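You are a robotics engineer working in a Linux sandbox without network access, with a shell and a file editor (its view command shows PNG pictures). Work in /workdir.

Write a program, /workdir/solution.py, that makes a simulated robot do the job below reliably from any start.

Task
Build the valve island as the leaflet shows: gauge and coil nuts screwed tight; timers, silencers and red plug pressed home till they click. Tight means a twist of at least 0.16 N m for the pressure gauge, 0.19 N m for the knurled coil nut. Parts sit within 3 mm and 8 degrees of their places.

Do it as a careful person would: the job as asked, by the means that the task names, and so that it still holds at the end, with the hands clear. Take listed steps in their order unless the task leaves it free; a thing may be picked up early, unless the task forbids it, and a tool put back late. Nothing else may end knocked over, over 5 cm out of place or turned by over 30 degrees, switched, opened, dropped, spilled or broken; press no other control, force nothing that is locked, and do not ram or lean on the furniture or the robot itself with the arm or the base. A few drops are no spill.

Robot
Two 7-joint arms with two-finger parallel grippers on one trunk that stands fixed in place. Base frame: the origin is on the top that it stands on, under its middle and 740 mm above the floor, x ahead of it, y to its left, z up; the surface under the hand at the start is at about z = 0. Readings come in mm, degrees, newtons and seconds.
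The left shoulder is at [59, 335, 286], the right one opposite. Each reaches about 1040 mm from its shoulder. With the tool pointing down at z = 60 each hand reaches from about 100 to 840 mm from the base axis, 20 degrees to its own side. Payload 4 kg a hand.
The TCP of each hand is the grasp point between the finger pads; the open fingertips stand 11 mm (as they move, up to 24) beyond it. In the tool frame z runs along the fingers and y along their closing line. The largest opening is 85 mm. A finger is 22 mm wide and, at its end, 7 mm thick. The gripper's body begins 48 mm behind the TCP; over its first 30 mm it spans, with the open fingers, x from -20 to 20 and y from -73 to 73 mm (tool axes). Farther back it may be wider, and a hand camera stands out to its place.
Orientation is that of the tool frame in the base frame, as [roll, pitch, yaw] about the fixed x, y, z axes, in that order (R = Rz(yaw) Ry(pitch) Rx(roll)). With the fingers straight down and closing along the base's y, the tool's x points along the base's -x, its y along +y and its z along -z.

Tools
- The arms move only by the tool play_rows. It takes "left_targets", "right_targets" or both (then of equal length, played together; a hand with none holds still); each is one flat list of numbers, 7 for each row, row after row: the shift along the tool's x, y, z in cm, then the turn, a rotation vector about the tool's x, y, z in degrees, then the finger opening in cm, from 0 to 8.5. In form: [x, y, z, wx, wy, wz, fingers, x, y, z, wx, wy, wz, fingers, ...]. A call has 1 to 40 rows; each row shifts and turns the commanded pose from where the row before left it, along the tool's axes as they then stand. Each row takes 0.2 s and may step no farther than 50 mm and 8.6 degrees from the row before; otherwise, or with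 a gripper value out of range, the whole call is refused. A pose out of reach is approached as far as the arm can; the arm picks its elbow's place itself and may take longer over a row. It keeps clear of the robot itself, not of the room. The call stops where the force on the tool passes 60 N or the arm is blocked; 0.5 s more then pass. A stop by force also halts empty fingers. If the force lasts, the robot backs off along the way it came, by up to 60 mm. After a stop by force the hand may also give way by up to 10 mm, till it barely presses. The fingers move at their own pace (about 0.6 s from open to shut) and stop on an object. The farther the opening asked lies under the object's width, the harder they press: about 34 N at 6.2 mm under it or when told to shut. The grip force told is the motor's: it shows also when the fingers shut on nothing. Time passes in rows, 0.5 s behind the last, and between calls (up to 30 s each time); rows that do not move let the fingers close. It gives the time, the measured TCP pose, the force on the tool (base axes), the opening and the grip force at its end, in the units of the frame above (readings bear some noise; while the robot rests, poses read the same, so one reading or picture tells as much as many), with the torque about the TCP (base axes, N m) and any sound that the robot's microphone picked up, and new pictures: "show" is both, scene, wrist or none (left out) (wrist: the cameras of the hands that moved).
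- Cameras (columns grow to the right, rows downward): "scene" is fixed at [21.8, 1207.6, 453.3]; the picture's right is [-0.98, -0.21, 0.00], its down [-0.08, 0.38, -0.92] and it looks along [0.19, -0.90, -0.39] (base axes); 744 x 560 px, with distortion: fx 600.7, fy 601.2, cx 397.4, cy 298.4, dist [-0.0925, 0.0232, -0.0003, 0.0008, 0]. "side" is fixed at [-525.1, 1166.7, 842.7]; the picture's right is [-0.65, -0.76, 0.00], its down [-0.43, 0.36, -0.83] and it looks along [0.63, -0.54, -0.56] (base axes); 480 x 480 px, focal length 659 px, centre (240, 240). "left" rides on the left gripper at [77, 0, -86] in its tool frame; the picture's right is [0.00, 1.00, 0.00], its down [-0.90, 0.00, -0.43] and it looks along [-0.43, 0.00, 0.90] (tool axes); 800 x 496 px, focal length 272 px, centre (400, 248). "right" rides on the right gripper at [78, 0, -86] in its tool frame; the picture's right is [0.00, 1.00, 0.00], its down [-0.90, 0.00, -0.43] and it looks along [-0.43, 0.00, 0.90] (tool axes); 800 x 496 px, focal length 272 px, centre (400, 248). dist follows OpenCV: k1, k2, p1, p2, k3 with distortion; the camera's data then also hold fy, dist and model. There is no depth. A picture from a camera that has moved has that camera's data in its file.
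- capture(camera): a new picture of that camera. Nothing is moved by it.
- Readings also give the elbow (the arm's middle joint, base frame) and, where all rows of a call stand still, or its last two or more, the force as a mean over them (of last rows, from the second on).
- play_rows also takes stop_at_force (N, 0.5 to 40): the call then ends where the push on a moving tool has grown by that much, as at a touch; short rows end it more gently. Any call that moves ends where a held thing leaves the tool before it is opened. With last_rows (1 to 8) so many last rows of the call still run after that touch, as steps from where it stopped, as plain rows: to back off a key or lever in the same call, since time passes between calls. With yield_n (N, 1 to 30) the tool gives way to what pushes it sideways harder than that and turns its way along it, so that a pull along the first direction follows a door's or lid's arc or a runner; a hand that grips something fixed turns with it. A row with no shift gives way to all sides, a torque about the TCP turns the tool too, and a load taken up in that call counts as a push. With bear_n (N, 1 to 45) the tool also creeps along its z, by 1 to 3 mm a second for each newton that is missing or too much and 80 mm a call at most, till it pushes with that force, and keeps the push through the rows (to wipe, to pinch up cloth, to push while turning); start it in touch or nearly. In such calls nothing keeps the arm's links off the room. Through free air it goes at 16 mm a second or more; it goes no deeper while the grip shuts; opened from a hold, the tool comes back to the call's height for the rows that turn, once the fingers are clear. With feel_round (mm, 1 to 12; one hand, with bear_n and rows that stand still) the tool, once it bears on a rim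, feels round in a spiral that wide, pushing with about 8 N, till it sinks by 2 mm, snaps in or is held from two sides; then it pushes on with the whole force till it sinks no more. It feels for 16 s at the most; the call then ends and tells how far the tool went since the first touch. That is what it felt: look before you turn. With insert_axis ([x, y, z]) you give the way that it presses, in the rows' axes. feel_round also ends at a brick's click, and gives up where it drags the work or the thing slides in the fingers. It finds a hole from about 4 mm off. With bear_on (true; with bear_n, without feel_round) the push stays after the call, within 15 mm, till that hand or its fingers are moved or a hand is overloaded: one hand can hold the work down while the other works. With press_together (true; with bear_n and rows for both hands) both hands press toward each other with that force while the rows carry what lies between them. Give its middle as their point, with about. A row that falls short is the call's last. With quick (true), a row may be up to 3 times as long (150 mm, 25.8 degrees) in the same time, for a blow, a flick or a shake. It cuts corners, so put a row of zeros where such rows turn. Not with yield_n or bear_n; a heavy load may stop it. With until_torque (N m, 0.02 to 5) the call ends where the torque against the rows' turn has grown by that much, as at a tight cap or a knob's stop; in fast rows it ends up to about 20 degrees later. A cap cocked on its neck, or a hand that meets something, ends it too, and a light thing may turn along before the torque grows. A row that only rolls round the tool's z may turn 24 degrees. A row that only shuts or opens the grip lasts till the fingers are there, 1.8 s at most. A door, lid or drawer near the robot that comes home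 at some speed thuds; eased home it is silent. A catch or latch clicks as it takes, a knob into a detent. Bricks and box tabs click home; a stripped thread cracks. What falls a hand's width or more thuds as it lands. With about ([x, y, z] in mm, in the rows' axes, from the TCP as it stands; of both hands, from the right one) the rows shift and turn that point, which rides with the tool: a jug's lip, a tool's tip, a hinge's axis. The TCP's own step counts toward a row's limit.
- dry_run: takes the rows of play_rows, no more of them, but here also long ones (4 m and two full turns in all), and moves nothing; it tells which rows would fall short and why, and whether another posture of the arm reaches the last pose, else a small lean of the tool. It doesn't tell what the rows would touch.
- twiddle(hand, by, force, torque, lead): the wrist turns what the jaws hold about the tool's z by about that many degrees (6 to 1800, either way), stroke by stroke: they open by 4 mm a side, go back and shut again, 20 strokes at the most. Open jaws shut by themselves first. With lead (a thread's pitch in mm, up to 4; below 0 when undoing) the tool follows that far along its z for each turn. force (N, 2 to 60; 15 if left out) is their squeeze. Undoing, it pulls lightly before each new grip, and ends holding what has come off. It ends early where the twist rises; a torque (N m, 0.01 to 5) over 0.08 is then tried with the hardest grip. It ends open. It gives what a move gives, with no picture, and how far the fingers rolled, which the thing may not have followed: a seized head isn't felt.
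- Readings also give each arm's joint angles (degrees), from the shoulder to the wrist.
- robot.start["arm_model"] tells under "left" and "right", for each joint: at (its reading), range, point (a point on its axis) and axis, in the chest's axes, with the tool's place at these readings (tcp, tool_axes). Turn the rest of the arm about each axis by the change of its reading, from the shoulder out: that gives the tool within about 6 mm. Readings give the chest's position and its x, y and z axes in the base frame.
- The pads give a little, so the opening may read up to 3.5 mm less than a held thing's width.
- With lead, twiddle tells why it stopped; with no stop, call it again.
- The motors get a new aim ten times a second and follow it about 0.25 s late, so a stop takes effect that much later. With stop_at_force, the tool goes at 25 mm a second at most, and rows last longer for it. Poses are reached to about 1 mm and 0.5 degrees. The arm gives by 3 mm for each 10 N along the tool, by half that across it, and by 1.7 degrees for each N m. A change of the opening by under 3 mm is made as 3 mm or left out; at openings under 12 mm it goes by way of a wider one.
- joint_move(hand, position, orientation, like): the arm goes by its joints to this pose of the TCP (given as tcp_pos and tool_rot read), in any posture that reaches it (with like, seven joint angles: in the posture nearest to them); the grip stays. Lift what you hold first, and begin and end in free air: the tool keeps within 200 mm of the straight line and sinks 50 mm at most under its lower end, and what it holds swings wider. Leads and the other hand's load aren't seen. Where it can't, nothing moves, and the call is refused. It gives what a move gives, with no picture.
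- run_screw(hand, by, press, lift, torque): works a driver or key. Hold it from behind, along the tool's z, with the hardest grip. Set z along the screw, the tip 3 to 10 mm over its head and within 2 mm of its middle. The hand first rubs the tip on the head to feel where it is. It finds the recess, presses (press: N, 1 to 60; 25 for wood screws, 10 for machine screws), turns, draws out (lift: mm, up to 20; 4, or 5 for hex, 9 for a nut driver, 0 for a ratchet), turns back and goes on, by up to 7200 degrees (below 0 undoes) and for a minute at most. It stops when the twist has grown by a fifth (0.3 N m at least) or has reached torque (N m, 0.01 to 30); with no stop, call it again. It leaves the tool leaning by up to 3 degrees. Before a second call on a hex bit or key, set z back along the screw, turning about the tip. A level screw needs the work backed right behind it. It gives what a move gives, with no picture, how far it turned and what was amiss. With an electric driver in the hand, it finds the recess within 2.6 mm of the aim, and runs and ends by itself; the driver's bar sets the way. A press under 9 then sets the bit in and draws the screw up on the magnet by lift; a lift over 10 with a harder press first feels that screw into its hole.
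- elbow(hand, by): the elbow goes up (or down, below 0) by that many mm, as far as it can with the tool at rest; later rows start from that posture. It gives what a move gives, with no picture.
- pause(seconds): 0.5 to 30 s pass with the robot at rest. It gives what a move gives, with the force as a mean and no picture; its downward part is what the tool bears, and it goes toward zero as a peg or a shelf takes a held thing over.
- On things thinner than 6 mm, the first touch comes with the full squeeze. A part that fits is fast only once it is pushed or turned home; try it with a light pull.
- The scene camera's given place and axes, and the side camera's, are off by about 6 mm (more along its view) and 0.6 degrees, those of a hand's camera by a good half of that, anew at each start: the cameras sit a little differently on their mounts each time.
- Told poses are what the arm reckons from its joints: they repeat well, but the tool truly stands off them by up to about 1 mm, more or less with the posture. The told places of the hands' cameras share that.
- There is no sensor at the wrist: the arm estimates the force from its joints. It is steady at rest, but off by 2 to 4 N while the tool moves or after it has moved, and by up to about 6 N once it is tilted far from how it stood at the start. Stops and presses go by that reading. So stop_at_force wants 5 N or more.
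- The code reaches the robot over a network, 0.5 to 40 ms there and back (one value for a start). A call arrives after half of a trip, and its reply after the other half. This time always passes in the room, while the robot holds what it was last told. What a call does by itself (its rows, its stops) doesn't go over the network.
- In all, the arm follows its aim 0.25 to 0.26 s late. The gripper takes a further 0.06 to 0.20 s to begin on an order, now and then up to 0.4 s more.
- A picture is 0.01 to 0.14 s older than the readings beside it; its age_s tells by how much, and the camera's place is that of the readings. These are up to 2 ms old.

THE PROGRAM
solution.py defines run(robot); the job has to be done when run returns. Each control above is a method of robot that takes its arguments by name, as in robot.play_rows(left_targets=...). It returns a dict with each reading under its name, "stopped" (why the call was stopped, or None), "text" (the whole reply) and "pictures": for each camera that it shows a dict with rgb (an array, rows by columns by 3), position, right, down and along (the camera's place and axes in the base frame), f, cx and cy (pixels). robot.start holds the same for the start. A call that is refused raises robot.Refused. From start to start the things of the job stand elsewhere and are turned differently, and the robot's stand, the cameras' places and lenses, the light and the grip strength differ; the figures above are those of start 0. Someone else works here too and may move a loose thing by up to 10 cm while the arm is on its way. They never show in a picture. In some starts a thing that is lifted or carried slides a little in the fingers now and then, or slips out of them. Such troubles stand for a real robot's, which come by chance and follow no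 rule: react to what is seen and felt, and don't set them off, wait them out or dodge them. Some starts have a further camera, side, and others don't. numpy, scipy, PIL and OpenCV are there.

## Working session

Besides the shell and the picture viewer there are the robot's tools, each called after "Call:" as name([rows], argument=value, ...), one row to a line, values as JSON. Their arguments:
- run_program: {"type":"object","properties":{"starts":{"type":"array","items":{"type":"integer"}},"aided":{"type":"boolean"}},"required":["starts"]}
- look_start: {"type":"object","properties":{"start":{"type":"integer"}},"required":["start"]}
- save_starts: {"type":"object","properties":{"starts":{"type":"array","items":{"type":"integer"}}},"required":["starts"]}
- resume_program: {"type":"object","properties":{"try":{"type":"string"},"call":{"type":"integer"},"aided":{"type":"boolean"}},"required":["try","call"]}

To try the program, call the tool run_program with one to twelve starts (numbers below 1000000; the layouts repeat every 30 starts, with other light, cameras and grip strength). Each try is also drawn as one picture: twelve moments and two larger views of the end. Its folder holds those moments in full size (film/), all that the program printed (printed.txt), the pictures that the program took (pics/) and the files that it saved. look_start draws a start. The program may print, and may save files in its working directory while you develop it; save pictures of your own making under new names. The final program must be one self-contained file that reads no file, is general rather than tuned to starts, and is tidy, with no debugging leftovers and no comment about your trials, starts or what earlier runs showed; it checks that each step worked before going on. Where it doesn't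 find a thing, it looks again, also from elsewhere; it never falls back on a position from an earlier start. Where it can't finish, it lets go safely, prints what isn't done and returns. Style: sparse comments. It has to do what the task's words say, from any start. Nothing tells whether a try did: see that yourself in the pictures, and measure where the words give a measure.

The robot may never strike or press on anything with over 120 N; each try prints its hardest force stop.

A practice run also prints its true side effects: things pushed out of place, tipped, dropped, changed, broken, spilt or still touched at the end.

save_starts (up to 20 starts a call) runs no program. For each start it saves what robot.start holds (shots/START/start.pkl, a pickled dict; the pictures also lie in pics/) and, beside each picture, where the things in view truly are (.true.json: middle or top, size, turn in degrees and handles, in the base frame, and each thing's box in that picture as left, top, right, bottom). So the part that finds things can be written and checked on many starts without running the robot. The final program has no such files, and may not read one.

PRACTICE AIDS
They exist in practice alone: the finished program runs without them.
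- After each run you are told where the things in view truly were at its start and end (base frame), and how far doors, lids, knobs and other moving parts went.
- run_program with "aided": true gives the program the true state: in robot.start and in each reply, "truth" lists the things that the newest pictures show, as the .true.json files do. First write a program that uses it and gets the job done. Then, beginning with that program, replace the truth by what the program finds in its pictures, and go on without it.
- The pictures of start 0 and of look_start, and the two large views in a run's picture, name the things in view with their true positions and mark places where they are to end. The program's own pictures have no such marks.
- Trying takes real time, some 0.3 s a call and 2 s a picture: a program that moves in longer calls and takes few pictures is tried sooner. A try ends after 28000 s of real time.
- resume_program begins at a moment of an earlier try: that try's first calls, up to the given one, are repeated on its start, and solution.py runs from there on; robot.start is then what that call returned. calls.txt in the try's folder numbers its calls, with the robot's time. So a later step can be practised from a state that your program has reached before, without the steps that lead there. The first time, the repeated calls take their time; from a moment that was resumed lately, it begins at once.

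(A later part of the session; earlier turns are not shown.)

```bash
cd /workdir && cat src/40_vision* src/50_arm*
```

```text
# ---------------------------------------------------------------- seeing

def told_pose(picture):
    U, _, V = np.linalg.svd(np.column_stack([picture[axis] for axis in ("right", "down", "along")]))
    return frame(U @ V, picture["position"])


class Camera:
    """A hand's camera: its place on the tool, its lens, and the colour the bench has in it."""

    def __init__(self, picture, tool):
        self.mount = self.told = inv(tool) @ told_pose(picture)
        self.f, self.centre = picture["f"], np.array([picture["cx"], picture["cy"]]) - 0.5
        self.size = np.array(picture["rgb"].shape[1::-1])
        self.white, self.calibrated = None, False


class View:
    def __init__(self, camera, tool, opening, rgb=None):
        self.camera, self.tool, self.opening = camera, tool, opening
        self.hand = Thing(gripper(round(opening)), tool)
        self.image = None if rgb is None else cv2.GaussianBlur(rgb.astype(np.float32), (0, 0), 0.7)

    @property
    def pose(self):
        return self.tool @ self.camera.mount

    @property
    def eye(self):
        return self.pose[:3, 3]

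    def project(self, points):
        pose = self.pose
        q = (points - pose[:3, 3]) @ pose[:3, :3]
        return self.camera.centre + self.camera.f * q[..., :2] / np.maximum(q[..., 2:], 1)

    def pixels(self, points):
        uv = np.clip(self.project(points) + 0.5, 0, self.camera.size - 1).astype(int)
        return uv[..., 1], uv[..., 0]

    def on_level(self, uv, z):
        rays = lifted((uv - self.camera.centre) / self.camera.f, 1) @ self.pose[:3, :3].T
        return self.eye + rays * ((z - self.eye[2]) / np.minimum(rays[:, 2:], -1e-3))

    def in_the_way(self, things, point, radius):
        """Those things that may hide some of a ball."""
        return [thing for thing in things if thing.hides(point[None], self.eye, radius)[0]]

    def sees(self, points, things):
        uv = self.project(points)
        seen = (uv > 5).all(1) & (uv < self.camera.size - 6).all(1)
        for thing, grow in [(self.hand, 1.2)] + [(thing, -0.4) for thing in things]:
            seen[seen] = ~thing.hides(points[seen], self.eye, grow)
        return seen

    @cached_property
    def likeness(self):
        """How well each pixel suits each colour, from 0 to 1."""
        r, g, b = np.moveaxis(self.image / self.camera.white.astype(np.float32), -1, 0)
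        reddish, yellowish = (r - g) / (r + g + 0.12), (g - b) / (g + b + 0.12)
        grey = ramp(np.maximum(abs(reddish), abs(yellowish)), 0.2, 0.1)
        window = np.ones((int(45 * self.camera.f / self.eye[2]) | 1,) * 2, np.uint8)
        dark = np.maximum(ramp(g, 0.5, 0.3), ramp(g / (cv2.morphologyEx(g, cv2.MORPH_CLOSE, window) + 0.01), 0.75, 0.5))
        warm = ramp(reddish, 0.42, 0.28)
        layers = {"black": dark * grey, "red": ramp(reddish, 0.14, 0.3), "yellow": ramp(yellowish, 0.16, 0.32) * warm,
                  "bronze": ramp(reddish, 0.03, 0.07) * ramp(yellowish, 0.04, 0.1) * ramp(yellowish, 0.55, 0.42) * warm}
        plain = 0.6 * grey * ramp(g, 0.2, 0.4)
        return np.stack([layers.get(colour, plain) for colour in COLOURS]).astype(np.float16)

    def edge(self, uv, normals, reach, contrast):
        """How far along each normal the picture has an edge of the right sense, and how clear it is."""
        steps = np.arange(-reach - 1.5, reach + 1.51, 0.5)
        across = np.array([-1, 0, 1])[:, None] * (normals[:, ::-1] * [-1, 1])[:, None, None]
        at = (uv[:, None, None] + steps[:, None, None] * normals[:, None, None] + across).astype(np.float32)
        profile = cv2.remap(self.image, at.reshape(len(uv), -1, 2), None, cv2.INTER_CUBIC).reshape(len(uv), -1, 3, 3).mean(2)
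        change = (profile[:, 2:] - profile[:, :-2]) * 100 / self.camera.white
        size = length(change)
        before, peak, after = size[:, :-2], size[:, 1:-1], size[:, 2:]
        good = (peak >= before) & (peak > after) & (peak > 3) & (np.sum(change[:, 1:-1] * contrast[:, None], -1) >= 0)
        merit = good * np.sqrt(peak) * np.exp(-(steps[2:-2] / reach) ** 2)
        best = np.arange(len(uv)), merit.argmax(1)
        a, b, c = before[best], peak[best], after[best]
        return steps[2:-2][best[1]] + 0.25 * (a - c) / np.minimum(a - 2 * b + c, -1e-6), good[best] * b / (b + 6)

    def misfits(self, body, pose, things, reach):
        """For each edge point that shows: its place, the pixels it moves by per mm, its misfit, weight and clearness."""
        points, tangents, inward, contrast = body.edges(apply(inv(pose), self.eye))
        points = apply(pose, points)
        seen = self.sees(points, things)
        if not seen.any():
            return np.zeros((0, 9))
        points, tangents, inward = points[seen], tangents[seen] @ pose[:3, :3].T, inward[seen] @ pose[:3, :3].T
        uv = self.project(points)
        normals = unit(self.project(points + 0.1 * tangents) - uv)[:, ::-1] * [-1, 1]
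        normals[np.sum((self.project(points + 0.1 * inward) - uv) * normals, 1) < 0] *= -1
        misfit, clearness = self.edge(uv, normals, reach, contrast[seen])
        q = (points - self.eye) @ self.pose[:3, :3]
        slope = lifted(normals, -np.sum(normals * q[:, :2], 1) / q[:, 2]) * self.camera.f / q[:, 2:]
        weight = length(np.cross(tangents, unit(points - self.eye))) * np.minimum(1, body.spacing * self.camera.f / q[:, 2] / 3)
        return np.column_stack([points, slope @ self.pose[:3, :3].T, misfit, weight, clearness])


def jacobian(rows, about):
    """How the misfits change with a shift along and a turn about the axes of a frame."""
    slope, axes = rows[:, 3:6], about[:3, :3]
    return np.hstack([slope @ axes, np.radians(np.cross(rows[:, :3] - about[:3, 3], slope)) @ axes])


def robust_step(J, rows, so_far, slack, reach):
    step, stiffness = np.zeros(len(slack)), 1 / np.square(slack)
    for _ in range(6):
        weight = 4 * rows[:, 7] * rows[:, 8] / (1 + ((rows[:, 6] - J @ step) / max(0.4, reach / 4)) ** 2) ** 2
        step = np.linalg.solve(J.T @ (J * weight[:, None]) + np.diag(stiffness), J.T @ (weight * rows[:, 6]) - stiffness * so_far)
    return step


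def nudge(step):
    return frame(rot(step[3:], 1.0), step[:3])


def fit(body, pose, views, things, slack, axes=np.eye(3), reaches=(4, 3, 2, 2), doubt=8):
    """The pose at which a body's edges suit the pictures best, and the share found of them and of some doubt."""
    middle = apply(pose, body.middle)
    hiders = [view.in_the_way(things, middle, body.radius + 10) for view in views]
    so_far = np.zeros(6)
    for reach in reaches:
        rows = np.vstack([view.misfits(body, pose, near, reach) for view, near in zip(views, hiders)])
        about = frame(axes, apply(pose, body.middle))
        J = jacobian(rows, about)
        step = robust_step(J, rows, so_far, slack, reach)
        pose, so_far = about @ nudge(step) @ inv(about) @ pose, so_far + step
    found = rows[:, 8] * np.exp(-((rows[:, 6] - J @ step) / 0.9) ** 2)
    return pose, found @ rows[:, 7] / (rows[:, 7].sum() + doubt)


def calibrate(camera, views, base, things, slack):
    """Corrects the camera's place on the hand by pictures of the manifold; gives the manifold's pose."""
    slack, so_far = np.array([3, 3, 6, 0.4, 0.4, 0.4, *slack]), np.zeros(12)
    for reach in (12, 10, 8, 6, 4, 3, 2, 2):
        rows = [view.misfits(MANIFOLD, base, things, reach) for view in views]
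        J = [np.hstack([-jacobian(seen, view.pose), jacobian(seen, base)]) for seen, view in zip(rows, views)]
        step = robust_step(np.vstack(J), np.vstack(rows), so_far, slack, reach)
        camera.mount, base, so_far = camera.mount @ nudge(step[:6]), base @ nudge(step[6:]), so_far + step
    return base


def find_manifold(view):
    """The manifold's pose by its three blue rings, or None."""
    bright = view.image[view.image[..., 1] >= np.percentile(view.image[..., 1], 75)]
    if view.camera.white is None:
        view.camera.white = np.median(bright, 0)
    blue = np.log((view.image[..., 2] + 20) / (view.image[..., 0] + 20))
    size = 5 * view.camera.f / (view.eye[2] - TOP)
    blue = ndimage.gaussian_filter(blue, size) - ndimage.gaussian_filter(blue, 3 * size)
    peaks = np.argwhere((blue == ndimage.maximum_filter(blue, 9)) & (blue > 0.04))
    peaks = peaks[np.argsort(-blue[tuple(peaks.T)])[:40]]
    points, found = view.on_level(peaks[:, ::-1], RINGS[0, 2]), []
    for a, b in product(points, points):
        if abs(length(b - a) / length(RINGS[1] - RINGS[0]) - 1) > 0.08:
            continue
        R = rot(Z, np.degrees(np.arctan2(a[0] - b[0], b[1] - a[1])))
        base = frame(R, (a + b) / 2 - R @ RINGS[:2].mean(0))
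        if length(points - apply(base, RINGS[2])).min() < 7:
            found.append(fit(MANIFOLD, base, [view], [], (8, 8, 8, 0.5, 0.5, 3), reaches=(6, 5, 4, 3, 2, 2)))
    base, share = max(found, key=lambda f: f[1], default=(None, 0))
    note("manifold", len(found), share)
    if share > 0.25:
        R = rot(Z, np.degrees(np.arctan2(base[1, 0], base[0, 0])))
        return frame(R, base[:3, 3] * [1, 1, 0])


def colour_evidence(body, pose, shifts, views, hiders):
    """For each shift of a pose: how many pixels speak for the body less those against, and the share that suits it."""
    points, normals, areas, colours = body.skin(body.radius / 7)
    suiting, covered, attainable = np.zeros(len(shifts)), 0, 1e-6
    for view, things in zip(views, hiders):
        eye = apply(inv(pose), view.eye)
        weight = areas * np.sum(normals * unit(eye - points), 1) * (view.camera.f / length(eye - points)) ** 2
        seen = weight > 0
        seen[seen] = ~body.hides(points[seen], eye) & view.sees(apply(pose, points[seen]), things)
        likeness = view.likeness[(colours[seen], *view.pixels(apply(pose, points[seen]) + shifts[:, None]))]
        suiting += likeness.astype(float) @ weight[seen]
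        covered += weight[seen].sum()
        attainable += weight[seen] @ np.where(np.isin(colours[seen], PLAIN), 0.6, 1)
    return 2 * suiting - covered, suiting / attainable


def best_pose(kind, poses, shifts, views, things, slack, tries=4, **options):
    """Tries poses and shifts by colour, fits the best by their edges, and gives the winner with its score."""
    body = kind.body
    middle = apply(poses[0], body.middle)
    hiders = [view.in_the_way(things, middle, body.radius + 25) for view in views]
    evidence = np.array([colour_evidence(body, pose, shifts, views, hiders)[0] for pose in poses])
    poses = shifted(poses, shifts[evidence.argmax(1)])
    tried, found = [], []
    for pose in poses[np.argsort(-evidence.max(1))]:
        if len(tried) < tries and all(apart(other @ kind.twins, pose)[1].min() > 20 for other in tried):
            tried.append(pose)
            found.append(judged(kind, pose, views, things, slack, **options))
    return max(found, key=lambda f: f[1])


def judged(kind, pose, views, things, slack, **options):
    """A part's pose fitted by its edges, and a score from 0 to 1 that counts its colours too."""
    pose, share = fit(kind.body, pose, views, things, slack, **options)
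    suiting = colour_evidence(kind.body, pose, np.zeros((1, 3)), views, [things] * len(views))[1][0]
    note("   judged", kind.name, pose, share, suiting, quiet=True)
    return pose, share * ramp(suiting, 0.3, 0.9)


def settled(body, pose):
    """A pose with the small error in its height taken out, if it rests on the bench, the rack or the manifold."""
    gaps = [0, RACK.extent(Z), TOP] - apply(pose, body.corners)[..., 2].min()
    gap = gaps[abs(gaps).argmin()]
    return shifted(pose, gap * Z * (abs(gap) < 3))


def likely_places(patch, views, cells, visible):
    """Points of a grid on the bench over which a patch of colour shows, the best first."""
    colour, height, inner, outer = patch
    ring = lifted(SIDES[::2], 0)
    heat, weight = 0, 0.3
    for view, seen in zip(views, visible):
        layer = view.likeness[COLOURS.index(colour)]
        within, around = (layer[view.pixels(cells[seen][:, None] + height * Z + r * ring)].mean(1) for r in (inner, outer))
        own = np.zeros(seen.shape)
        own[seen] = within - around
        heat, weight = heat + own, weight + seen
    heat = ndimage.gaussian_filter(heat / weight, min(inner, abs(outer - inner)) / 6)
    peaks = (heat == ndimage.maximum_filter(heat, 1 + 2 * round(max(inner, outer) / 6))) & (heat > 0.15)
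    note("  places", patch, np.sort(heat[peaks])[::-1][:8], quiet=True)
    return cells[peaks][np.argsort(-heat[peaks])]


def find_parts(kind, count, views, things, cells, visible):
    """The best finds for so many parts of a kind, with their scores."""
    found = []
    for place in np.vstack([likely_places(patch, views, cells, visible)[:count + 3] for patch in kind.patches]):
        if any(length((part.middle - place)[:2]) < 0.7 * kind.body.radius for part, score in found if score > SURE):
            continue
        around = place + 12 * Z + lifted(SIDES[::4] * kind.body.radius / 2, 0)
        sharpness = np.array([view.sees(around, things).mean() / length(view.eye - place) for view in views])
        near = [views[i] for i in np.argsort(-sharpness)[:4] if sharpness[i] > 0]
        shifts = grid(*[np.linspace(-0.45, 0.45, 11) * kind.body.radius] * 2, [0])
        poses = shifted(kind.lies(kind.rests, 15), place)
        pose, score = best_pose(kind, poses, shifts, near, things, (4, 4, 0.3, 0.5, 0.5, 8))
        if score < SURE and len(near) > 1:
            pose, score = max((pose, score), leaning(kind, pose, near, things), key=lambda f: f[1])
        note("  found", kind.name, apply(pose, kind.body.middle), pose, score, len(near), quiet=True)
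        found.append((Thing(kind.body, settled(kind.body, pose), kind), score))
    kept = []
    for part, score in sorted(found, key=lambda f: -f[1]):
        if score > FAIR and all(length(part.middle - other.middle) > 0.8 * kind.body.radius for other, _ in kept):
            kept.append((part, score))
    return kept[:count]


def leaning(kind, pose, views, things):
    """Another fit, for a part that may lean on something."""
    middle, axis = apply(pose, kind.body.middle), pose[:3, 1]
    poses = turned(pose, axis, np.arange(-25, 26, 12.5), middle)
    pose, score = best_pose(kind, poses, grid([-3, 0, 3], [-3, 0, 3], [0, 3, 6, 9]), views, things, (3, 3, 3, 6, 6, 6), tries=2)
    return pose, 0.9 * score


SURE, FAIR = 0.5, 0.3


# ---------------------------------------------------------------- moving

LINKS = 420.8, 314.3, 309.5
LOWEST, HIGHEST, EASE = np.array([[-105, -25, 25, -115, 12, -170], [170, 115, 143.5, 115, 112, 170], [10, 10, 6, 25, 12, 25]])
NEVER = 1000.0
HOVER = 55.0
GIVE = 0.4
# The robot keeps its arms' columns clear of a hand as if that were wide open: balls by tool x, y, z and radius.
HULL = np.array([[0, 55, -63, 21], [0, -55, -63, 21], [0, 38, 0, 17], [0, -38, 0, 17], [0, 0, 0, 17],
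                 [-36, 0, -98, 26], [80, 0, -97, 23], [30, 0, -155, 55], [0, 0, -240, 60]])


def off_columns(poses):
    balls = HULL[:, :3] @ np.swapaxes(poses[..., :2, :3], -1, -2) + poses[..., None, :2, 3]
    return np.min([length(balls - column) - HULL[:, 3] - 50 for column in COLUMNS], (0, -1))


class Relief:
    """How high things stand over the bench, with a narrow, a fair and a wide margin round them."""
    MARGINS, CORNER, SHAPE = (1.5, 5, 15), np.array([-400, -1000]), np.array([1400, 2200])

    def __init__(self, things):
        self.layers = np.ones((3, *self.SHAPE), np.float32)
        solids = [apply(thing.pose, corners) for thing in things for corners in thing.body.corners]
        for corners in sorted(solids, key=lambda c: c[:, 2].max()):
            hull = cv2.convexHull(np.round(corners[:, :2] - self.CORNER)[:, ::-1].astype(np.int32))
            for layer, margin in zip(self.layers, self.MARGINS):
                cv2.fillConvexPoly(layer, hull, corners[:, 2].max() + margin)
                cv2.polylines(layer, [hull], True, corners[:, 2].max() + margin, round(2 * margin) - 1)

    def under(self, poses, cloud):
        """The heights of a cloud's points at some poses, and those of the layers there."""
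        points = cloud @ np.swapaxes(poses[:, :3, :3], 1, 2) + poses[:, None, :3, 3]
        i, j = np.moveaxis(np.clip(points[..., :2] - self.CORNER + 0.5, 0, self.SHAPE - 1).astype(int), -1, 0)
        return points[..., 2], self.layers[:, i, j]

    def overlaps(self, poses, cloud):
        """For each pose and margin: how many points of a cloud are too low."""
        return np.vstack([np.less(*self.under(some, cloud)).sum(-1).T for some in np.array_split(poses, 1 + len(poses) // 200)])

    def clear(self, poses, cloud, tight=False):
        """Which poses are fit for travel, even over a part that isn't known; tight ones may pass close by the trunk."""
        z, (narrow, _, wide) = self.under(poses, cloud)
        return (z > np.where(tight & (wide > 1000), np.maximum(narrow, 100), np.maximum(wide, 55))).all(-1)


class Arm:
    """One arm. It is planned as if its elbow stayed upright, which leaves six joints."""

    def __init__(self, robot, side):
        self.robot, self.side, self.last = robot, side, robot.start
        self.outward = 1 if side == "left" else -1
        self.shoulder = robot.start["chest position"] + 60 * X + 330 * self.outward * Y
        self.camera = Camera(robot.start["pictures"][side], self.pose)
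        self.aim, self.opening = self.pose, 85.0
        self.failed_poses, self.clicked, self.toll = [], False, 0
        self.part = self.grasp = self.width = None

    def reading(self, name):
        return self.last[f"{self.side}_{name}"]

    @property
    def pose(self):
        return frame(Rotation.from_euler("xyz", self.reading("tool_rot"), degrees=True).as_matrix(), self.reading("tcp_pos"))

    @property
    def carried(self):
        """Where the held part is."""
        return self.pose @ inv(self.grasp)

    @property
    def cloud(self):
        if self.part:
            return np.vstack([hand(self.width, self.width).cloud, apply(inv(self.grasp), self.part.body.cloud)])
        return hand(self.opening, self.opening).cloud

    def joints(self, poses):
        upper, fore, rest = LINKS
        v = poses[..., :3, 3] - rest * poses[..., :3, 2] - self.shoulder
        elbow = np.arccos(np.clip((length(v) ** 2 - upper ** 2 - fore ** 2) / (2 * upper * fore), -1, 1))
        lift = np.arctan2(length(v[..., :2]), v[..., 2]) - np.arctan2(fore * np.sin(elbow), upper + fore * np.cos(elbow))
        swing, lift, elbow = np.degrees([np.arctan2(v[..., 1], v[..., 0]), lift, elbow])
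        M = np.swapaxes(rot(Z, swing) @ rot(Y, lift + elbow), -1, -2) @ poses[..., :3, :3]
        wrist = np.arctan2(M[..., 1, 2], M[..., 0, 2]), np.arccos(M[..., 2, 2].clip(-1, 1)), np.arctan2(-M[..., 2, 1], M[..., 2, 0])
        return np.stack([swing, lift, elbow, *np.degrees(wrist)], -1)

    def tool(self, joints):
        swing, lift, elbow, twist, bend, roll = np.moveaxis(joints, -1, 0)
        upper = rot(Z, swing) @ rot(Y, lift)
        fore = upper @ rot(Y, elbow)
        R = fore @ rot(Z, twist) @ rot(Y, bend) @ rot(Z, roll + 180)
        return frame(R, self.shoulder + sum(link * axes[..., 2] for link, axes in zip(LINKS, (upper, fore, R))))

    def above(self, bearing, reach, z):
        """The easy pose at a place given from the shoulder: fingers down, camera outward."""
        return frame(rot(Z, bearing + 180) @ DOWN, self.shoulder * [1, 1, 0] + rot(Z, bearing) @ [reach, 0, z])

    def strain(self, poses):
        joints = self.joints(poses) * [self.outward, 1, 1, 1, 1, 1]
        room = np.concatenate([np.minimum(joints - LOWEST, HIGHEST - joints) / EASE, off_columns(poses)[..., None] / 15], -1)
        cost = np.sum(4 * ramp(room, 1, 0) ** 2 + NEVER * (room < 0), -1)
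        for failed in self.failed_poses:
            far, turn = apart(poses, failed)
            cost = cost + 50 * (far < 100) * (turn < 25)
        return cost

    def way_to(self, poses):
        """Roughly the seconds that it takes to get there."""
        far, _ = apart(poses, self.aim)
        return np.maximum(far / 200, abs(self.joints(poses) - self.joints(self.aim)).max(-1) / 40)

    def swing(self, A, B):
        """Poses from A to B, a row apart, with the joints turning evenly."""
        a, b, fine = self.joints(A), self.joints(B), np.linspace(0, 1, 61)
        poses = self.tool(a + np.outer(fine, b - a))
        far, turn = apart(poses[:-1], poses[1:])
        rows = np.cumsum([0, *np.maximum(far / 45, turn / 7.8)])
        return self.tool(a + np.outer(np.interp(np.linspace(0, rows[-1], int(rows[-1]) + 2), rows, fine), b - a))

    def route(self, A, B, relief, tight):
        """Up, across and down again, no higher than needed; None if there is no such way."""
        cloud, ends = self.cloud, []
        for end in (A, B):
            poses = shifted(end, np.outer([0, 20, 45, 75, 110, 160, 220], Z))
            ends.append(poses[relief.clear(poses, cloud, tight) & (self.joints(poses)[:, 2] > 15)])
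        for start, stop in sorted(product(*ends), key=lambda pair: pair[0][2, 3] + pair[1][2, 3]):
            across = self.swing(start, stop)
            if relief.clear(across, cloud, tight).all() and off_columns(across).min() > min(4, *off_columns(np.array([A, B])) - 1):
                up, down = line(A, start) + [start], [stop] + line(stop, B)
                return up * int(start[2, 3] > A[2, 3]) + list(across[1:]) + down * int(stop[2, 3] > B[2, 3])

    def path(self, goal, relief):
        """A route to a pose, if need be by way of an easy one."""
        bearings = np.linspace(self.joints(self.aim)[0], self.joints(goal)[0], 3)[[1, 0, 2]]
        vias = [[self.above(bearing, reach, z)] for reach, z in ((420, 200), (520, 250), (380, 380), (230, 300)) for bearing in bearings]
        for tight, via in product((False, True), [[]] + vias):
            stations = [self.aim, *via, goal]
            legs = [self.route(A, B, relief, tight) for A, B in zip(stations, stations[1:])]
            if all(legs):
                return sum(legs, [])

    def travel(self, goal, relief):
        """Goes to a pose; where that fails, it comes back the way it went."""
        start, poses = self.aim, self.path(goal, relief)
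        if poses and not self.play(poses) and max(np.divide(apart(self.pose, goal), (8, 4))) < 1:
            return
        if poses:
            behind = [start, *poses][:np.add(*apart(np.array(poses), self.pose)).argmin() + 1]
            self.play(line(self.aim, behind[-1]) + behind[-2::-1])
        self.failed_poses.append(goal)
        raise Setback(f"the {self.side} hand didn't get to its place")

    def play(self, poses, **options):
        """Leads the commanded pose through these poses; gives the reason if that was stopped."""
        for first in range(0, len(poses), 40):
            some = np.array(poses[first:first + 40])
            steps = inv(np.array([self.aim, *some[:-1]])) @ some
            rows = np.column_stack([steps[:, :3, 3] / 10, rotvec(steps[:, :3, :3]), np.full(len(some), self.opening / 10)])
            self.last = self.robot.play_rows(**{self.side + "_targets": rows.round(5).ravel().tolist()}, **options)
            self.clicked |= any(sound in self.last["text"] for sound in ("heard: snap", "heard: click"))
            astray = max(np.divide(apart(self.pose, some[-1]), (4, 2))) > 1 + 0.15 * length(self.reading("force"))
            note("played", self, some, options, quiet=True)
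            self.aim = self.pose if self.last["stopped"] or astray else some[-1]
            if self.part and self.reading("grip_width") < self.width - 7:
                name, self.part = self.part.kind.name, None
                raise Setback(f"the {name} slipped out of the fingers")
            if self.last["stopped"] or astray:
                return self.last["stopped"] or (first + 40 < len(poses) and "fell short")

    def go(self, pose, step=45.0, **options):
        return self.play(line(self.aim, pose, step), **options)

    def shift(self, by, step=45.0, **options):
        return self.go(shifted(self.aim, by), step, **options)

    def steer(self, point, step=45.0, **options):
        """Shifts the hand so that the held part's tip, or else the TCP, comes to a point."""
        return self.shift(point - (self.carried if self.part else self.pose)[:3, 3], step, **options)

    def feel(self, radius, force):
        """Presses straight down and feels round for a hole."""
        self.play([self.aim] * 3, bear_n=force, feel_round=radius, insert_axis=(-self.aim[2, :3]).round(4).tolist())
        self.aim = shifted(self.pose, -GIVE * max(self.reading("force")[2], 0) * Z)

    def set_fingers(self, opening):
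        self.opening = min(opening, 85.0)
        self.play([self.aim])

    def release(self):
        self.part = None
        self.set_fingers(self.width + 9)

    def look(self):
        picture = self.robot.capture(camera=self.side)["pictures"][self.side]
        view = View(self.camera, self.pose, self.reading("grip_width"), picture["rgb"])
        note("looked", self, view, picture, quiet=True)
        return view
```

```bash
cd /workdir && cat src/60_plan*
```

```text
# ---------------------------------------------------------------- choosing grasps

Grip = namedtuple("Grip", "cost arm part tool width play fitting")
TILTS = 0, -10, 10, -20, 20, -30, 30, -43, 43


def effort(arm, tools, widths, relief, play=10):
    """The cost of gripping or letting go at these poses; NEVER or more where that can't be done."""
    widths = np.broadcast_to(widths, tools.shape[:-2])
    tilt = np.degrees(np.arccos(np.clip(-tools[..., 2, 2], -1, 1)))
    cost = arm.toll + (tilt / 20) ** 2 + NEVER * ((tilt > 68) | (abs(tools[..., 2, 1]) > 0.2))
    good = cost < NEVER
    cost[good] += np.maximum(arm.strain(tools[good]), arm.strain(shifted(tools[good], 90 * Z)))
    for width in np.unique(widths):
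        good = (cost < NEVER) & (widths == width)
        cost[good] += np.sqrt(relief.overlaps(tools[good], hand(width + play, width).cloud)) @ (NEVER, 3, 0.6)
    return cost


def pinches(part):
    """Any ways to get hold of a part by two opposite spots, if only at an end or a corner: poses, widths and costs."""
    points, found = apply(part.pose, part.body.skin(part.body.radius / 16)[0]), []
    axis = next(axis for axis in part.pose[:3, 2::-1].T if abs(axis[2]) < 0.7)
    spots = grid(np.linspace(-1, 1, 33) * (part.body.radius + 6), np.arange(2, points[:, 2].max() - 4, part.body.radius / 5))
    for level, tilt, roll in product(rot(Z, np.arange(0, 180, 15)) @ unit(axis * [1, 1, 0]), TILTS, (0, -11, 11)):
        sideways = np.cross(level, Z)
        R = rot(level, tilt) @ np.column_stack([-sideways, level, -Z]) @ rot(X, roll)
        local = points @ R
        tips = (part.middle * [1, 1, 0] + np.outer(spots[:, 0], sideways) + np.outer(spots[:, 1] + 11 * abs(R[2, 0]), Z)) @ R
        depth = np.minimum(11 - abs(local[:, 0] - tips[:, :1]), tips[:, 2:] - local[:, 2])
        contacts, holds = [], []
        for side in (1, -1):
            reach = np.where(depth > -1.5, side * local[:, 1], -np.inf)
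            touching = (reach > reach.max(1, keepdims=True) - 0.25) & (depth > 0)
            contacts.append(touching @ local / np.maximum(touching.sum(1, keepdims=True), 1))
            holds.append((depth * touching).max(1))
        span, hold = contacts[0] - contacts[1], np.minimum(*holds)
        skew = length(span[:, ::2]) / np.maximum(span[:, 1], 1)
        tips[:, 1] = (contacts[0] + contacts[1])[:, 1] / 2
        for i in np.nonzero((hold > 2.5) & (skew < 0.25) & (span[:, 1] > 5) & (span[:, 1] < 75))[0]:
            width = round(span[i, 1])
            tool = frame(R, R @ (tips[i] - fingertip(width) * Z))
            cost = 40 * skew[i] + 15 * ramp(hold[i], 6.5, 2.5) + abs(roll) / 3 + length((contacts[0][i] - part.middle @ R)[::2]) / 5
            found += [(tool, width, cost), (tool @ frame(rot(Z, 180)), width, cost)]
    return [np.array(column) for column in zip(*found)]


def hemmed_in(part, arms, things, coming):
    """Whether it will be much harder to get hold of a part once some more things stand there."""
    tools, widths, cost = pinches(part)
    others = [thing for thing in things if thing is not part]
    now, later = (min((effort(arm, tools, widths, relief, 5) + cost).min() for arm in arms)
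                  for relief in (Relief(others), Relief(others + coming)))
    note("hemmed", part.kind.name, part.middle, now, later)
    return now + 12 < min(later, NEVER)


def spread_out(points, count):
    """The numbers of some points that lie far from each other."""
    chosen = [length(points - points.mean(0)).argmax()]
    while len(chosen) < min(count, len(points)):
        chosen.append(length(points[:, None] - points[chosen]).min(1).argmax())
    return chosen


class Planner:
    """Finds the cheapest way of a part to a free seat: by way of the bench if it has to be turned or passed on."""
    DETOUR = 40.0

    def __init__(self, parts, seats, base, arms, things):
        self.parts, self.kind, self.seats, self.base, self.arms, self.things = parts, parts[0].kind, seats, base, arms, things
        self.relief = Relief(things)

    def tools(self, poses, grasps):
        return poses[:, None, None] @ self.kind.twins[:, None] @ grasps

    def seating(self, arm, grasps, widths):
        """Costs by seat, twin and grasp; a thread wants room for a first turn."""
        cost = effort(arm, self.tools(shifted(self.seats, self.kind.short * Z), grasps), widths, self.relief)
        if self.kind.thread:
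            cost = cost + np.mean([np.roll(cost, steps, 1) for steps in range(1, 9)], 0).clip(max=15)
        return cost

    @cached_property
    def stops(self):
        """Poses on free spots of the bench in which the part may be put down."""
        spots = apply(self.base, grid(range(-200, 201, 25), range(-240, 141, 25), [0]))
        room = lifted(np.vstack([SIDES * r for r in np.linspace(0, self.kind.body.radius + 5, 5)]), 2)
        spots = spots[(self.relief.overlaps(frame(p=spots), room)[:, 2] == 0) & (spots[:, 0] > 140)]
        lies = self.kind.lies(self.kind.rests[sorted({*range(len(self.kind.rests[:2])), *(self.kind.resting(part.pose) for part in self.parts)})], 30)
        return np.concatenate([shifted(lies, spot) for spot in spots[spread_out(spots, 20)]])

    @cached_property
    def direct(self):
        """For each arm and grasp: the cost of going straight to a seat."""
        kind = self.kind
        return {arm: self.seating(arm, kind.grasps, kind.widths).min((0, 1)) + NEVER * ~kind.fitting for arm in self.arms}

    @cached_property
    def detours(self):
        """With up to two stops: the cost from each stop on, and for each arm and grasp the whole cost."""
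        tools = self.tools(self.stops, self.kind.grasps)
        there = {arm: effort(arm, tools, self.kind.widths, self.relief).min(1) for arm in self.arms}
        onward = self.direct
        for _ in range(2):
            value = self.DETOUR + np.min([(there[arm] + onward[arm]).min(1) for arm in self.arms], 0)
            onward = {arm: np.minimum(self.direct[arm], (there[arm] + value[:, None]).min(0)) for arm in self.arms}
        return value, onward

    def pick(self, busy):
        """The best Grip to begin with."""
        kind, parts, best = self.kind, self.parts, []
        reliefs = [Relief([thing for thing in self.things if thing is not part]) for part in parts]

        def consider(options, play, onward):
            for part, relief in zip(parts, reliefs):
                tools, widths, cost, fitting = options(part)
                for arm in self.arms:
                    total = effort(arm, tools, widths, relief, play) + cost + onward[arm] + 0.4 * arm.way_to(tools) + 15 * (arm is not busy)
                    i = np.unravel_index(total.argmin(), total.shape)
                    best.append(Grip(total[i], arm, part, tools[i], widths[i[-1]], play, fitting[i[-1]]))
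            return min(grip.cost for grip in best)

        def proper(part):
            return self.tools(part.pose[None], kind.grasps)[0], kind.widths, 0, kind.fitting

        def makeshift(part):
            tools, widths, cost = pinches(part)
            onward = self.detours[0][kind.resting(self.stops) == kind.resting(part.pose)].min()
            return tools, widths, cost + onward, np.zeros(len(tools), bool)

        if consider(proper, 10, self.direct) > self.DETOUR and consider(proper, 10, self.detours[1]) > 2 * self.DETOUR:
            consider(makeshift, 5, dict.fromkeys(self.arms, 10))
        grip = min(best, key=lambda grip: grip.cost)
        note("pick", grip.arm.side, kind.name, grip.part.middle, "cost", grip.cost, grip.tool, grip.arm.joints(grip.tool).round(), grip.width, grip.play)
        if grip.cost >= NEVER:
            raise Setback(f"there is no way to take the {kind.name} where it lies")
        return grip

    def put(self, arm, to_seat):
        """The pose to bring the held part to, and whether that is a seat."""
        grasp = arm.grasp[None]
        poses = self.seats
        cost = self.seating(arm, grasp, arm.width)[..., 0] + NEVER * (not to_seat)
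        if cost.min() > self.DETOUR:
            poses = np.concatenate([poses, self.stops])
            there = np.min([effort(arm, self.tools(shifted(self.stops, drop * Z), grasp), arm.width, self.relief)[..., 0] + 25 * drop
                            for drop in (0, 3, 12)], 0)
            cost = np.vstack([cost, there + self.detours[0][:, None].clip(max=NEVER / 2)])
        tools = self.tools(poses, grasp)[:, :, 0]
        place, twin = np.unravel_index((cost + 0.4 * arm.way_to(tools)).argmin(), cost.shape)
        note("put", place < len(self.seats), poses[place], "cost", cost[place, twin], tools[place, twin], arm.joints(tools[place, twin]).round())
        if cost[place, twin] >= NEVER:
            raise Setback(f"there is no place to put the {self.kind.name}")
        return poses[place] @ self.kind.twins[twin], place < len(self.seats)
```

```bash
cd /workdir && sed -n 1,290p src/70_job*
```

```text
# ---------------------------------------------------------------- what is known of the bench

class Station:
    """The manifold, what stands round it, the parts that have been found, and the pictures that are still true."""

    def __init__(self):
        self.base, self.fitted, self.loose, self.views = None, [], [], []

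    @property
    def things(self):
        placed = (MANIFOLD, RACK, SURROUNDINGS) if self.base is not None else ()
        return [Thing(TRUNK, frame())] + [Thing(body, self.base) for body in placed] + self.fitted + self.loose

    def hiders(self, but=None):
        return [thing for thing in self.things if thing.body is not SURROUNDINGS and thing is not but]

    def free_seats(self, kind):
        seats = self.base @ kind.seats
        return np.array([seat for seat in seats if all(part.kind is not kind or apart(part.pose, seat)[0] > 10 for part in self.fitted)])

    def coming(self, kind, own=False):
        """What will be fitted before the parts of a kind, and perhaps those too."""
        return [Thing(other.body, seat) for other in ORDER[:ORDER.index(kind) + own] for seat in self.free_seats(other)]

    def at_hand(self, kind):
        return [part for part in self.loose if part.kind is kind]

    def missing(self, kind):
        return len(kind.seats) - sum(part.kind is kind for part in self.fitted + self.loose)

    def cells(self, step):
        """A grid of points on the bench, the manifold and the rack."""
        xs, ys = (np.arange(*limits, step) for limits in BENCH)
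        points = lifted(grid(xs, ys), 0)
        for body in (MANIFOLD, RACK):
            points[body.distance(points + 10 * Z) < 0, 2] = body.bulk[0, 6]
        return apply(self.base, points).reshape(len(xs), len(ys), 3)

    def bench_colour(self, views):
        points = self.cells(20).reshape(-1, 3)
        return np.median(np.vstack([view.image[view.pixels(points[view.sees(points + Z, self.hiders())])] for view in views]), 0)

    def detect(self):
        """Adds those missing parts that the pictures show."""
        cells = self.cells(3)
        points = cells.reshape(-1, 3) + 10 * Z
        visible = np.array([view.sees(points, self.hiders()) for view in self.views])
        for kind in filter(self.missing, ORDER):
            for part, _ in find_parts(kind, self.missing(kind), self.views, self.hiders(), cells, visible.reshape(-1, *cells.shape[:2])):
                if all(thing.body.distance(apply(inv(thing.pose), part.middle[None]))[0] > 2 for thing in self.hiders()):
                    note("found", kind.name, part.middle, part.pose, _)
                    self.loose.append(part)
                    near = length(points - part.middle) < 150
                    visible[:, near] &= ~np.array([part.hides(points[near], view.eye, 2) for view in self.views])

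    def base_in(self, view, held=()):
        """The manifold's pose as one picture has it, which takes up the arm's own small errors."""
        things = [thing for thing in self.hiders() if thing.body is not MANIFOLD] + list(held)
        base, share = fit(MANIFOLD, self.base, [view], things, (0.6, 0.6, 0.3, 0.02, 0.02, 0.1))
        note("local base", base[:3, 3] - self.base[:3, 3], share)
        return base if share > 0.3 else self.base


# ---------------------------------------------------------------- the job

class Job:
    def __init__(self, robot):
        self.robot, self.station = robot, Station()
        self.arms = [Arm(robot, side) for side in ("left", "right")]
        self.arm, self.troubles = None, (Setback, robot.Refused)

    def travel(self, goal):
        self.arm.travel(goal, Relief(self.station.things))

    def park(self, arm):
        goal = arm.above(80 if arm.side == "left" else -30, 340, 400)
        if apart(arm.aim, goal)[0] > 20:
            arm.travel(goal, Relief(self.station.things))

    def use(self, arm):
        if arm is not self.arm:
            self.park(next(other for other in self.arms if other is not arm))
            self.arm = arm
        if self.station.base is not None and not arm.camera.calibrated:
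            self.calibrate()

    # ------------------------------------------------------------ looking

    def find_station(self):
        station = self.station
        bases = [find_manifold(View(arm.camera, arm.pose, 85, self.robot.start["pictures"][arm.side]["rgb"])) for arm in self.arms]
        station.base = next((base for base in bases if base is not None), None)
        for number, bearing, reach in ((0, 15, 280), (0, 50, 360), (0, -15, 360), (1, 62, 620), (0, 75, 440), (1, 30, 420)):
            if station.base is None:
                self.use(self.arms[number])
                self.travel(self.arm.above(bearing, reach, 380))
                station.base = find_manifold(self.arm.look())
        if station.base is None:
            raise Setback("the manifold is nowhere to be seen")
        main, other = sorted(self.arms, key=lambda arm: abs(length((arm.shoulder - station.base[:3, 3])[:2]) - 450))
        main.toll, other.toll = 0, 8
        self.use(main)
        return True

    def viewpoints(self, targets, distances):
        """Poses from which the hand's camera looks at some points: steeply, or else from the side."""
        arm, relief = self.arm, Relief(self.station.things)
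        for tilts, farther in (((-15, 0, 20), 0), ((-30, 0, 35, 50), 40), ((-45, -30, 45, 60), 120)):
            poses = []
            for target, distance, turn, tilt in product(targets, distances, range(0, 360, 30), tilts):
                R = rot(Z, turn) @ rot(Y, tilt) @ DOWN
                poses.append(frame(R, target - R @ ((distance + farther) * unit(Z - 0.2 * X) + arm.camera.mount[:3, 3])))
            poses = np.array(poses)
            poses = poses[(arm.strain(poses) < 3) & (off_columns(poses) > 25) & relief.clear(shifted(poses, -10 * Z), arm.cloud)]
            if len(poses) >= 4:
                return poses
        raise Setback(f"the {arm.side} hand finds no place to look from")

    def look_from(self, poses):
        views, poses = [], list(poses)
        while poses:
            with suppress(Setback):
                self.travel(poses.pop(self.arm.way_to(np.array(poses)).argmin()))
                views.append(self.arm.look())
        return views

    def calibrate(self):
        """Looks at the manifold from all round, to learn where it is and how the camera sits."""
        station, camera = self.station, self.arm.camera
        first = not any(arm.camera.calibrated for arm in self.arms)
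        views = []
        for distances, count in (((280,), 4), ((170, 190), 3)):
            poses = self.viewpoints([apply(station.base, TOP * Z)], distances)
            views += self.look_from(poses[spread_out(np.hstack([(poses @ camera.mount)[:, :3, 3], 100 * poses[:, :3, 0]]), count)])
        if len(views) < 4:
            raise Setback(f"the {self.arm.side} hand can't get to look at the manifold")
        camera.white = station.bench_colour(views)
        things = [thing for thing in station.hiders() if thing.body is not MANIFOLD]
        base = calibrate(camera, views, station.base, things, (10, 10, 0.3, 0.05, 0.05, 2) if first else (1, 1, 0.3, 0.02, 0.02, 0.1))
        share = fit(MANIFOLD, base, views, things, np.full(6, 0.01), reaches=(2,))[1]
        note("calibrated", base, np.degrees(base[1, 0]), (inv(camera.told) @ camera.mount)[:3, 3], rotvec((inv(camera.told) @ camera.mount)[:3, :3]), share, camera.white)
        if share < 0.35:
            camera.mount = camera.told
            raise Setback("the pictures of the manifold don't agree")
        camera.calibrated = True
        station.base = base if first else station.base
        station.views += views

    def survey(self, count, near):
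        """Looks where the bench has been seen least, and most of all near a point if one is given."""
        station, arm = self.station, self.arm
        points, things = station.cells(25).reshape(-1, 3) + 8 * Z, station.hiders()

        def sharpness(view):
            return view.sees(points, things) * ramp(length(points - view.eye), 550, 180)

        need = np.exp(-2.0 * sum(map(sharpness, station.views), np.zeros(len(points))))
        targets = apply(station.base, grid((-200, -20, 160), (-200, 0, 190), [0]))
        if near is not None:
            need *= 1 + 30 * ramp(length((points - near)[:, :2]), 190, 90)
            targets = [*targets, near * [1, 1, 0]]
        poses = self.viewpoints(targets, (230, 310))
        gains = np.array([sharpness(View(arm.camera, pose, arm.opening)) for pose in poses])
        chosen = []
        for _ in range(count):
            chosen.append((gains @ need / (1 + 0.02 * arm.way_to(poses))).argmax())
            need *= np.exp(-2.0 * gains[chosen[-1]])
        station.views = station.views[-8:] + self.look_from(poses[chosen])

    def search(self, kinds, near=None):
        """Looks for the missing parts until all are found or enough has been tried."""
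        station = self.station
        for attempt in range(4):
            if any(map(station.missing, kinds)):
                self.survey(3, near if attempt < 2 else None)
                station.detect()

    def forget(self, part, why):
        self.station.loose.remove(part)
        raise Setback(f"the {part.kind.name} {why}")

    def confirm(self, part):
        """Measures a loose part again from close by."""
        view, kind = self.arm.look(), part.kind
        poses = np.array([turned(part.pose, Z, angle, part.middle) for angle in (0, 90, 180, 270)])
        shifts = grid(*[np.arange(-8, 9, 2)] * 2, [0])
        others = self.station.hiders(but=part)
        pose, score = max(judged(kind, part.pose, [view], others, (2, 2, 0.3, 0.5, 0.5, 4)),
                          best_pose(kind, poses, shifts, [view], others, (3, 3, 0.3, 0.5, 0.5, 8)), key=lambda f: f[1])
        note("confirm", kind.name, apply(pose, kind.body.middle) - part.middle, apart(pose, part.pose)[1], score)
        if score < FAIR:
            self.station.views = [view]
            self.forget(part, "isn't where it was seen")
        part.pose = min(settled(kind.body, pose) @ kind.twins, key=lambda twin: apart(twin, part.pose)[1])

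    def measure_grasp(self, view):
        """Corrects where the held part sits between the fingers; tells whether it has slid."""
        arm = self.arm
        kind, tool, expected = arm.part.kind, view.tool[:3, :3], view.tool @ inv(arm.grasp)
        was_up = expected[:3, :3] @ arm.part.pose[2, :3]
        level = unit(np.cross(tool[:, 1], was_up))
        axes = np.column_stack([level, tool[:, 1], np.cross(level, tool[:, 1])])
        fits = [judged(kind, shifted(expected, x * level), [view], [], (1, 0.2, 0.4, 0.3, 1, 0.3), axes=axes, doubt=200)
                for x in (0, -2.5, 2.5)]
        steady = max(fits, key=lambda f: f[1] / (1 + 0.03 * apart(f[0], expected)[0]))
        poses = turned(expected, tool[:, 1], np.arange(-40, 41, 10), apply(view.tool, 15 * Z))
        shifts = grid(np.arange(-10, 11, 2), [0], np.arange(-10, 11, 2)) @ tool.T
        slid = best_pose(kind, poses, shifts, [view], [], (3, 0.2, 3, 0.3, 6, 0.3), axes=tool, doubt=200)
        pose, score = slid if slid[1] > 1.3 * steady[1] + 0.01 else steady
        note("in hand", *[x for p, s in (steady, slid) for x in ((p - expected)[:3, 3] @ tool, rotvec(p[:3, :3] @ expected[:3, :3].T) @ tool, 100 * s)], "SLID" * (pose is slid[0]))
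        arm.grasp = inv(pose) @ view.tool
        return max(np.divide(apart(pose, expected), (6, 6))) > 1

    def height_over(self, kind, seat):
        """How far a part stands above its seat, or None if it isn't there from here or from elsewhere."""
        station, views = self.station, [self.arm.look()]
        for again in (True, False):
            local = station.base_in(views[-1], [Thing(kind.body, seat)]) @ inv(station.base) @ seat
            fits = [judged(kind, shifted(local, z * Z), views[-1:], station.hiders(), (0.3, 0.3, 3, 0.5, 0.5, 1))
                    for z in np.arange(0, min(kind.entry, 14) + 1, 2.5)]
            pose, score = max(fits, key=lambda f: f[1])
            note("height", kind.name, (pose - local)[:3, 3], apart(pose, local)[1], score)
            if score > FAIR:
                return pose[2, 3] - local[2, 3]
            if again:
                points = apply(seat, kind.body.cloud)
                poses = self.viewpoints([points.mean(0)], (170, 230))
                seen = [View(self.arm.camera, pose, self.arm.opening).sees(points, station.hiders()).mean() for pose in poses]
                views += self.look_from(poses[np.argsort(0.01 * self.arm.way_to(poses) - seen)[:1]])

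    # ------------------------------------------------------------ handling

    def planner(self, parts, more=()):
        station = self.station
        return Planner(parts, station.free_seats(parts[0].kind), station.base, self.arms, [*station.things, *more])

    def fetch(self, parts):
        """Picks up one of some parts; tells whether it is held in a way that suits its seat."""
        station = self.station
        for _ in range(3):
            grip = self.planner(parts).pick(self.arm)
            self.use(grip.arm)
            arm, part, grasp = grip.arm, grip.part, inv(grip.part.pose) @ grip.tool
            arm.opening = min(grip.width + grip.play, 85)
            self.travel(shifted(grip.tool, HOVER * Z))
            self.confirm(part)
            tool = part.pose @ grasp
            relief = Relief([thing for thing in station.things if thing is not part])
            if max(np.divide(apart(tool, grip.tool), (12, 12))) < 1 and effort(arm, tool[None], grip.width, relief, grip.play)[0] < NEVER:
                break
        else:
            self.forget(part, "doesn't look the same twice")
        arm.go(shifted(tool, 42 * Z))
        for height in (14, 5, 0):
            if arm.steer(tool[:3, 3] + height * Z, 5, stop_at_force=9):
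                break
        station.views = []
        if arm.pose[2, 3] > tool[2, 3] + 2.5:
            arm.failed_poses.append(tool)
            self.forget(part, "can't be reached: the fingers met something")
        arm.set_fingers(0)
        if not -4.5 < arm.reading("grip_width") - grip.width < 3:
            arm.set_fingers(grip.width + grip.play)
            self.forget(part, "isn't between the fingers")
        station.loose.remove(part)
        arm.part, arm.width = part, grip.width
        arm.grasp = grasp @ frame(p=(inv(tool) @ arm.pose)[:3, 3] * [1, 0, 1])
        return grip.fitting

    def carry(self, to_seat):
        """Brings the held part over a seat or a free spot; gives the pose it is to get there, and whether that is a seat."""
        arm, station = self.arm, self.station
        for _ in range(3):
            goal, seated = self.planner([arm.part], station.coming(arm.part.kind)).put(arm, to_seat)
            self.travel(shifted(goal @ arm.grasp, (arm.part.kind.entry + 12 if seated else 45) * Z))
            view = arm.look()
            if not self.measure_grasp(view):
                break
            to_seat = False
        if seated:
            goal = station.base_in(view, [Thing(arm.part.body, arm.carried)]) @ inv(station.base) @ goal
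        arm.go(frame((goal @ arm.grasp)[:3, :3], arm.aim[:3, 3]))
        return goal, seated

    def put_down(self, goal):
        arm, part = self.arm, self.arm.part
        for height, step in ((25, 45), (6, 5), (-1.5, 1.5)):
            if arm.steer(goal[:3, 3] + height * Z, step, stop_at_force=6 if height < 0 else 9):
```

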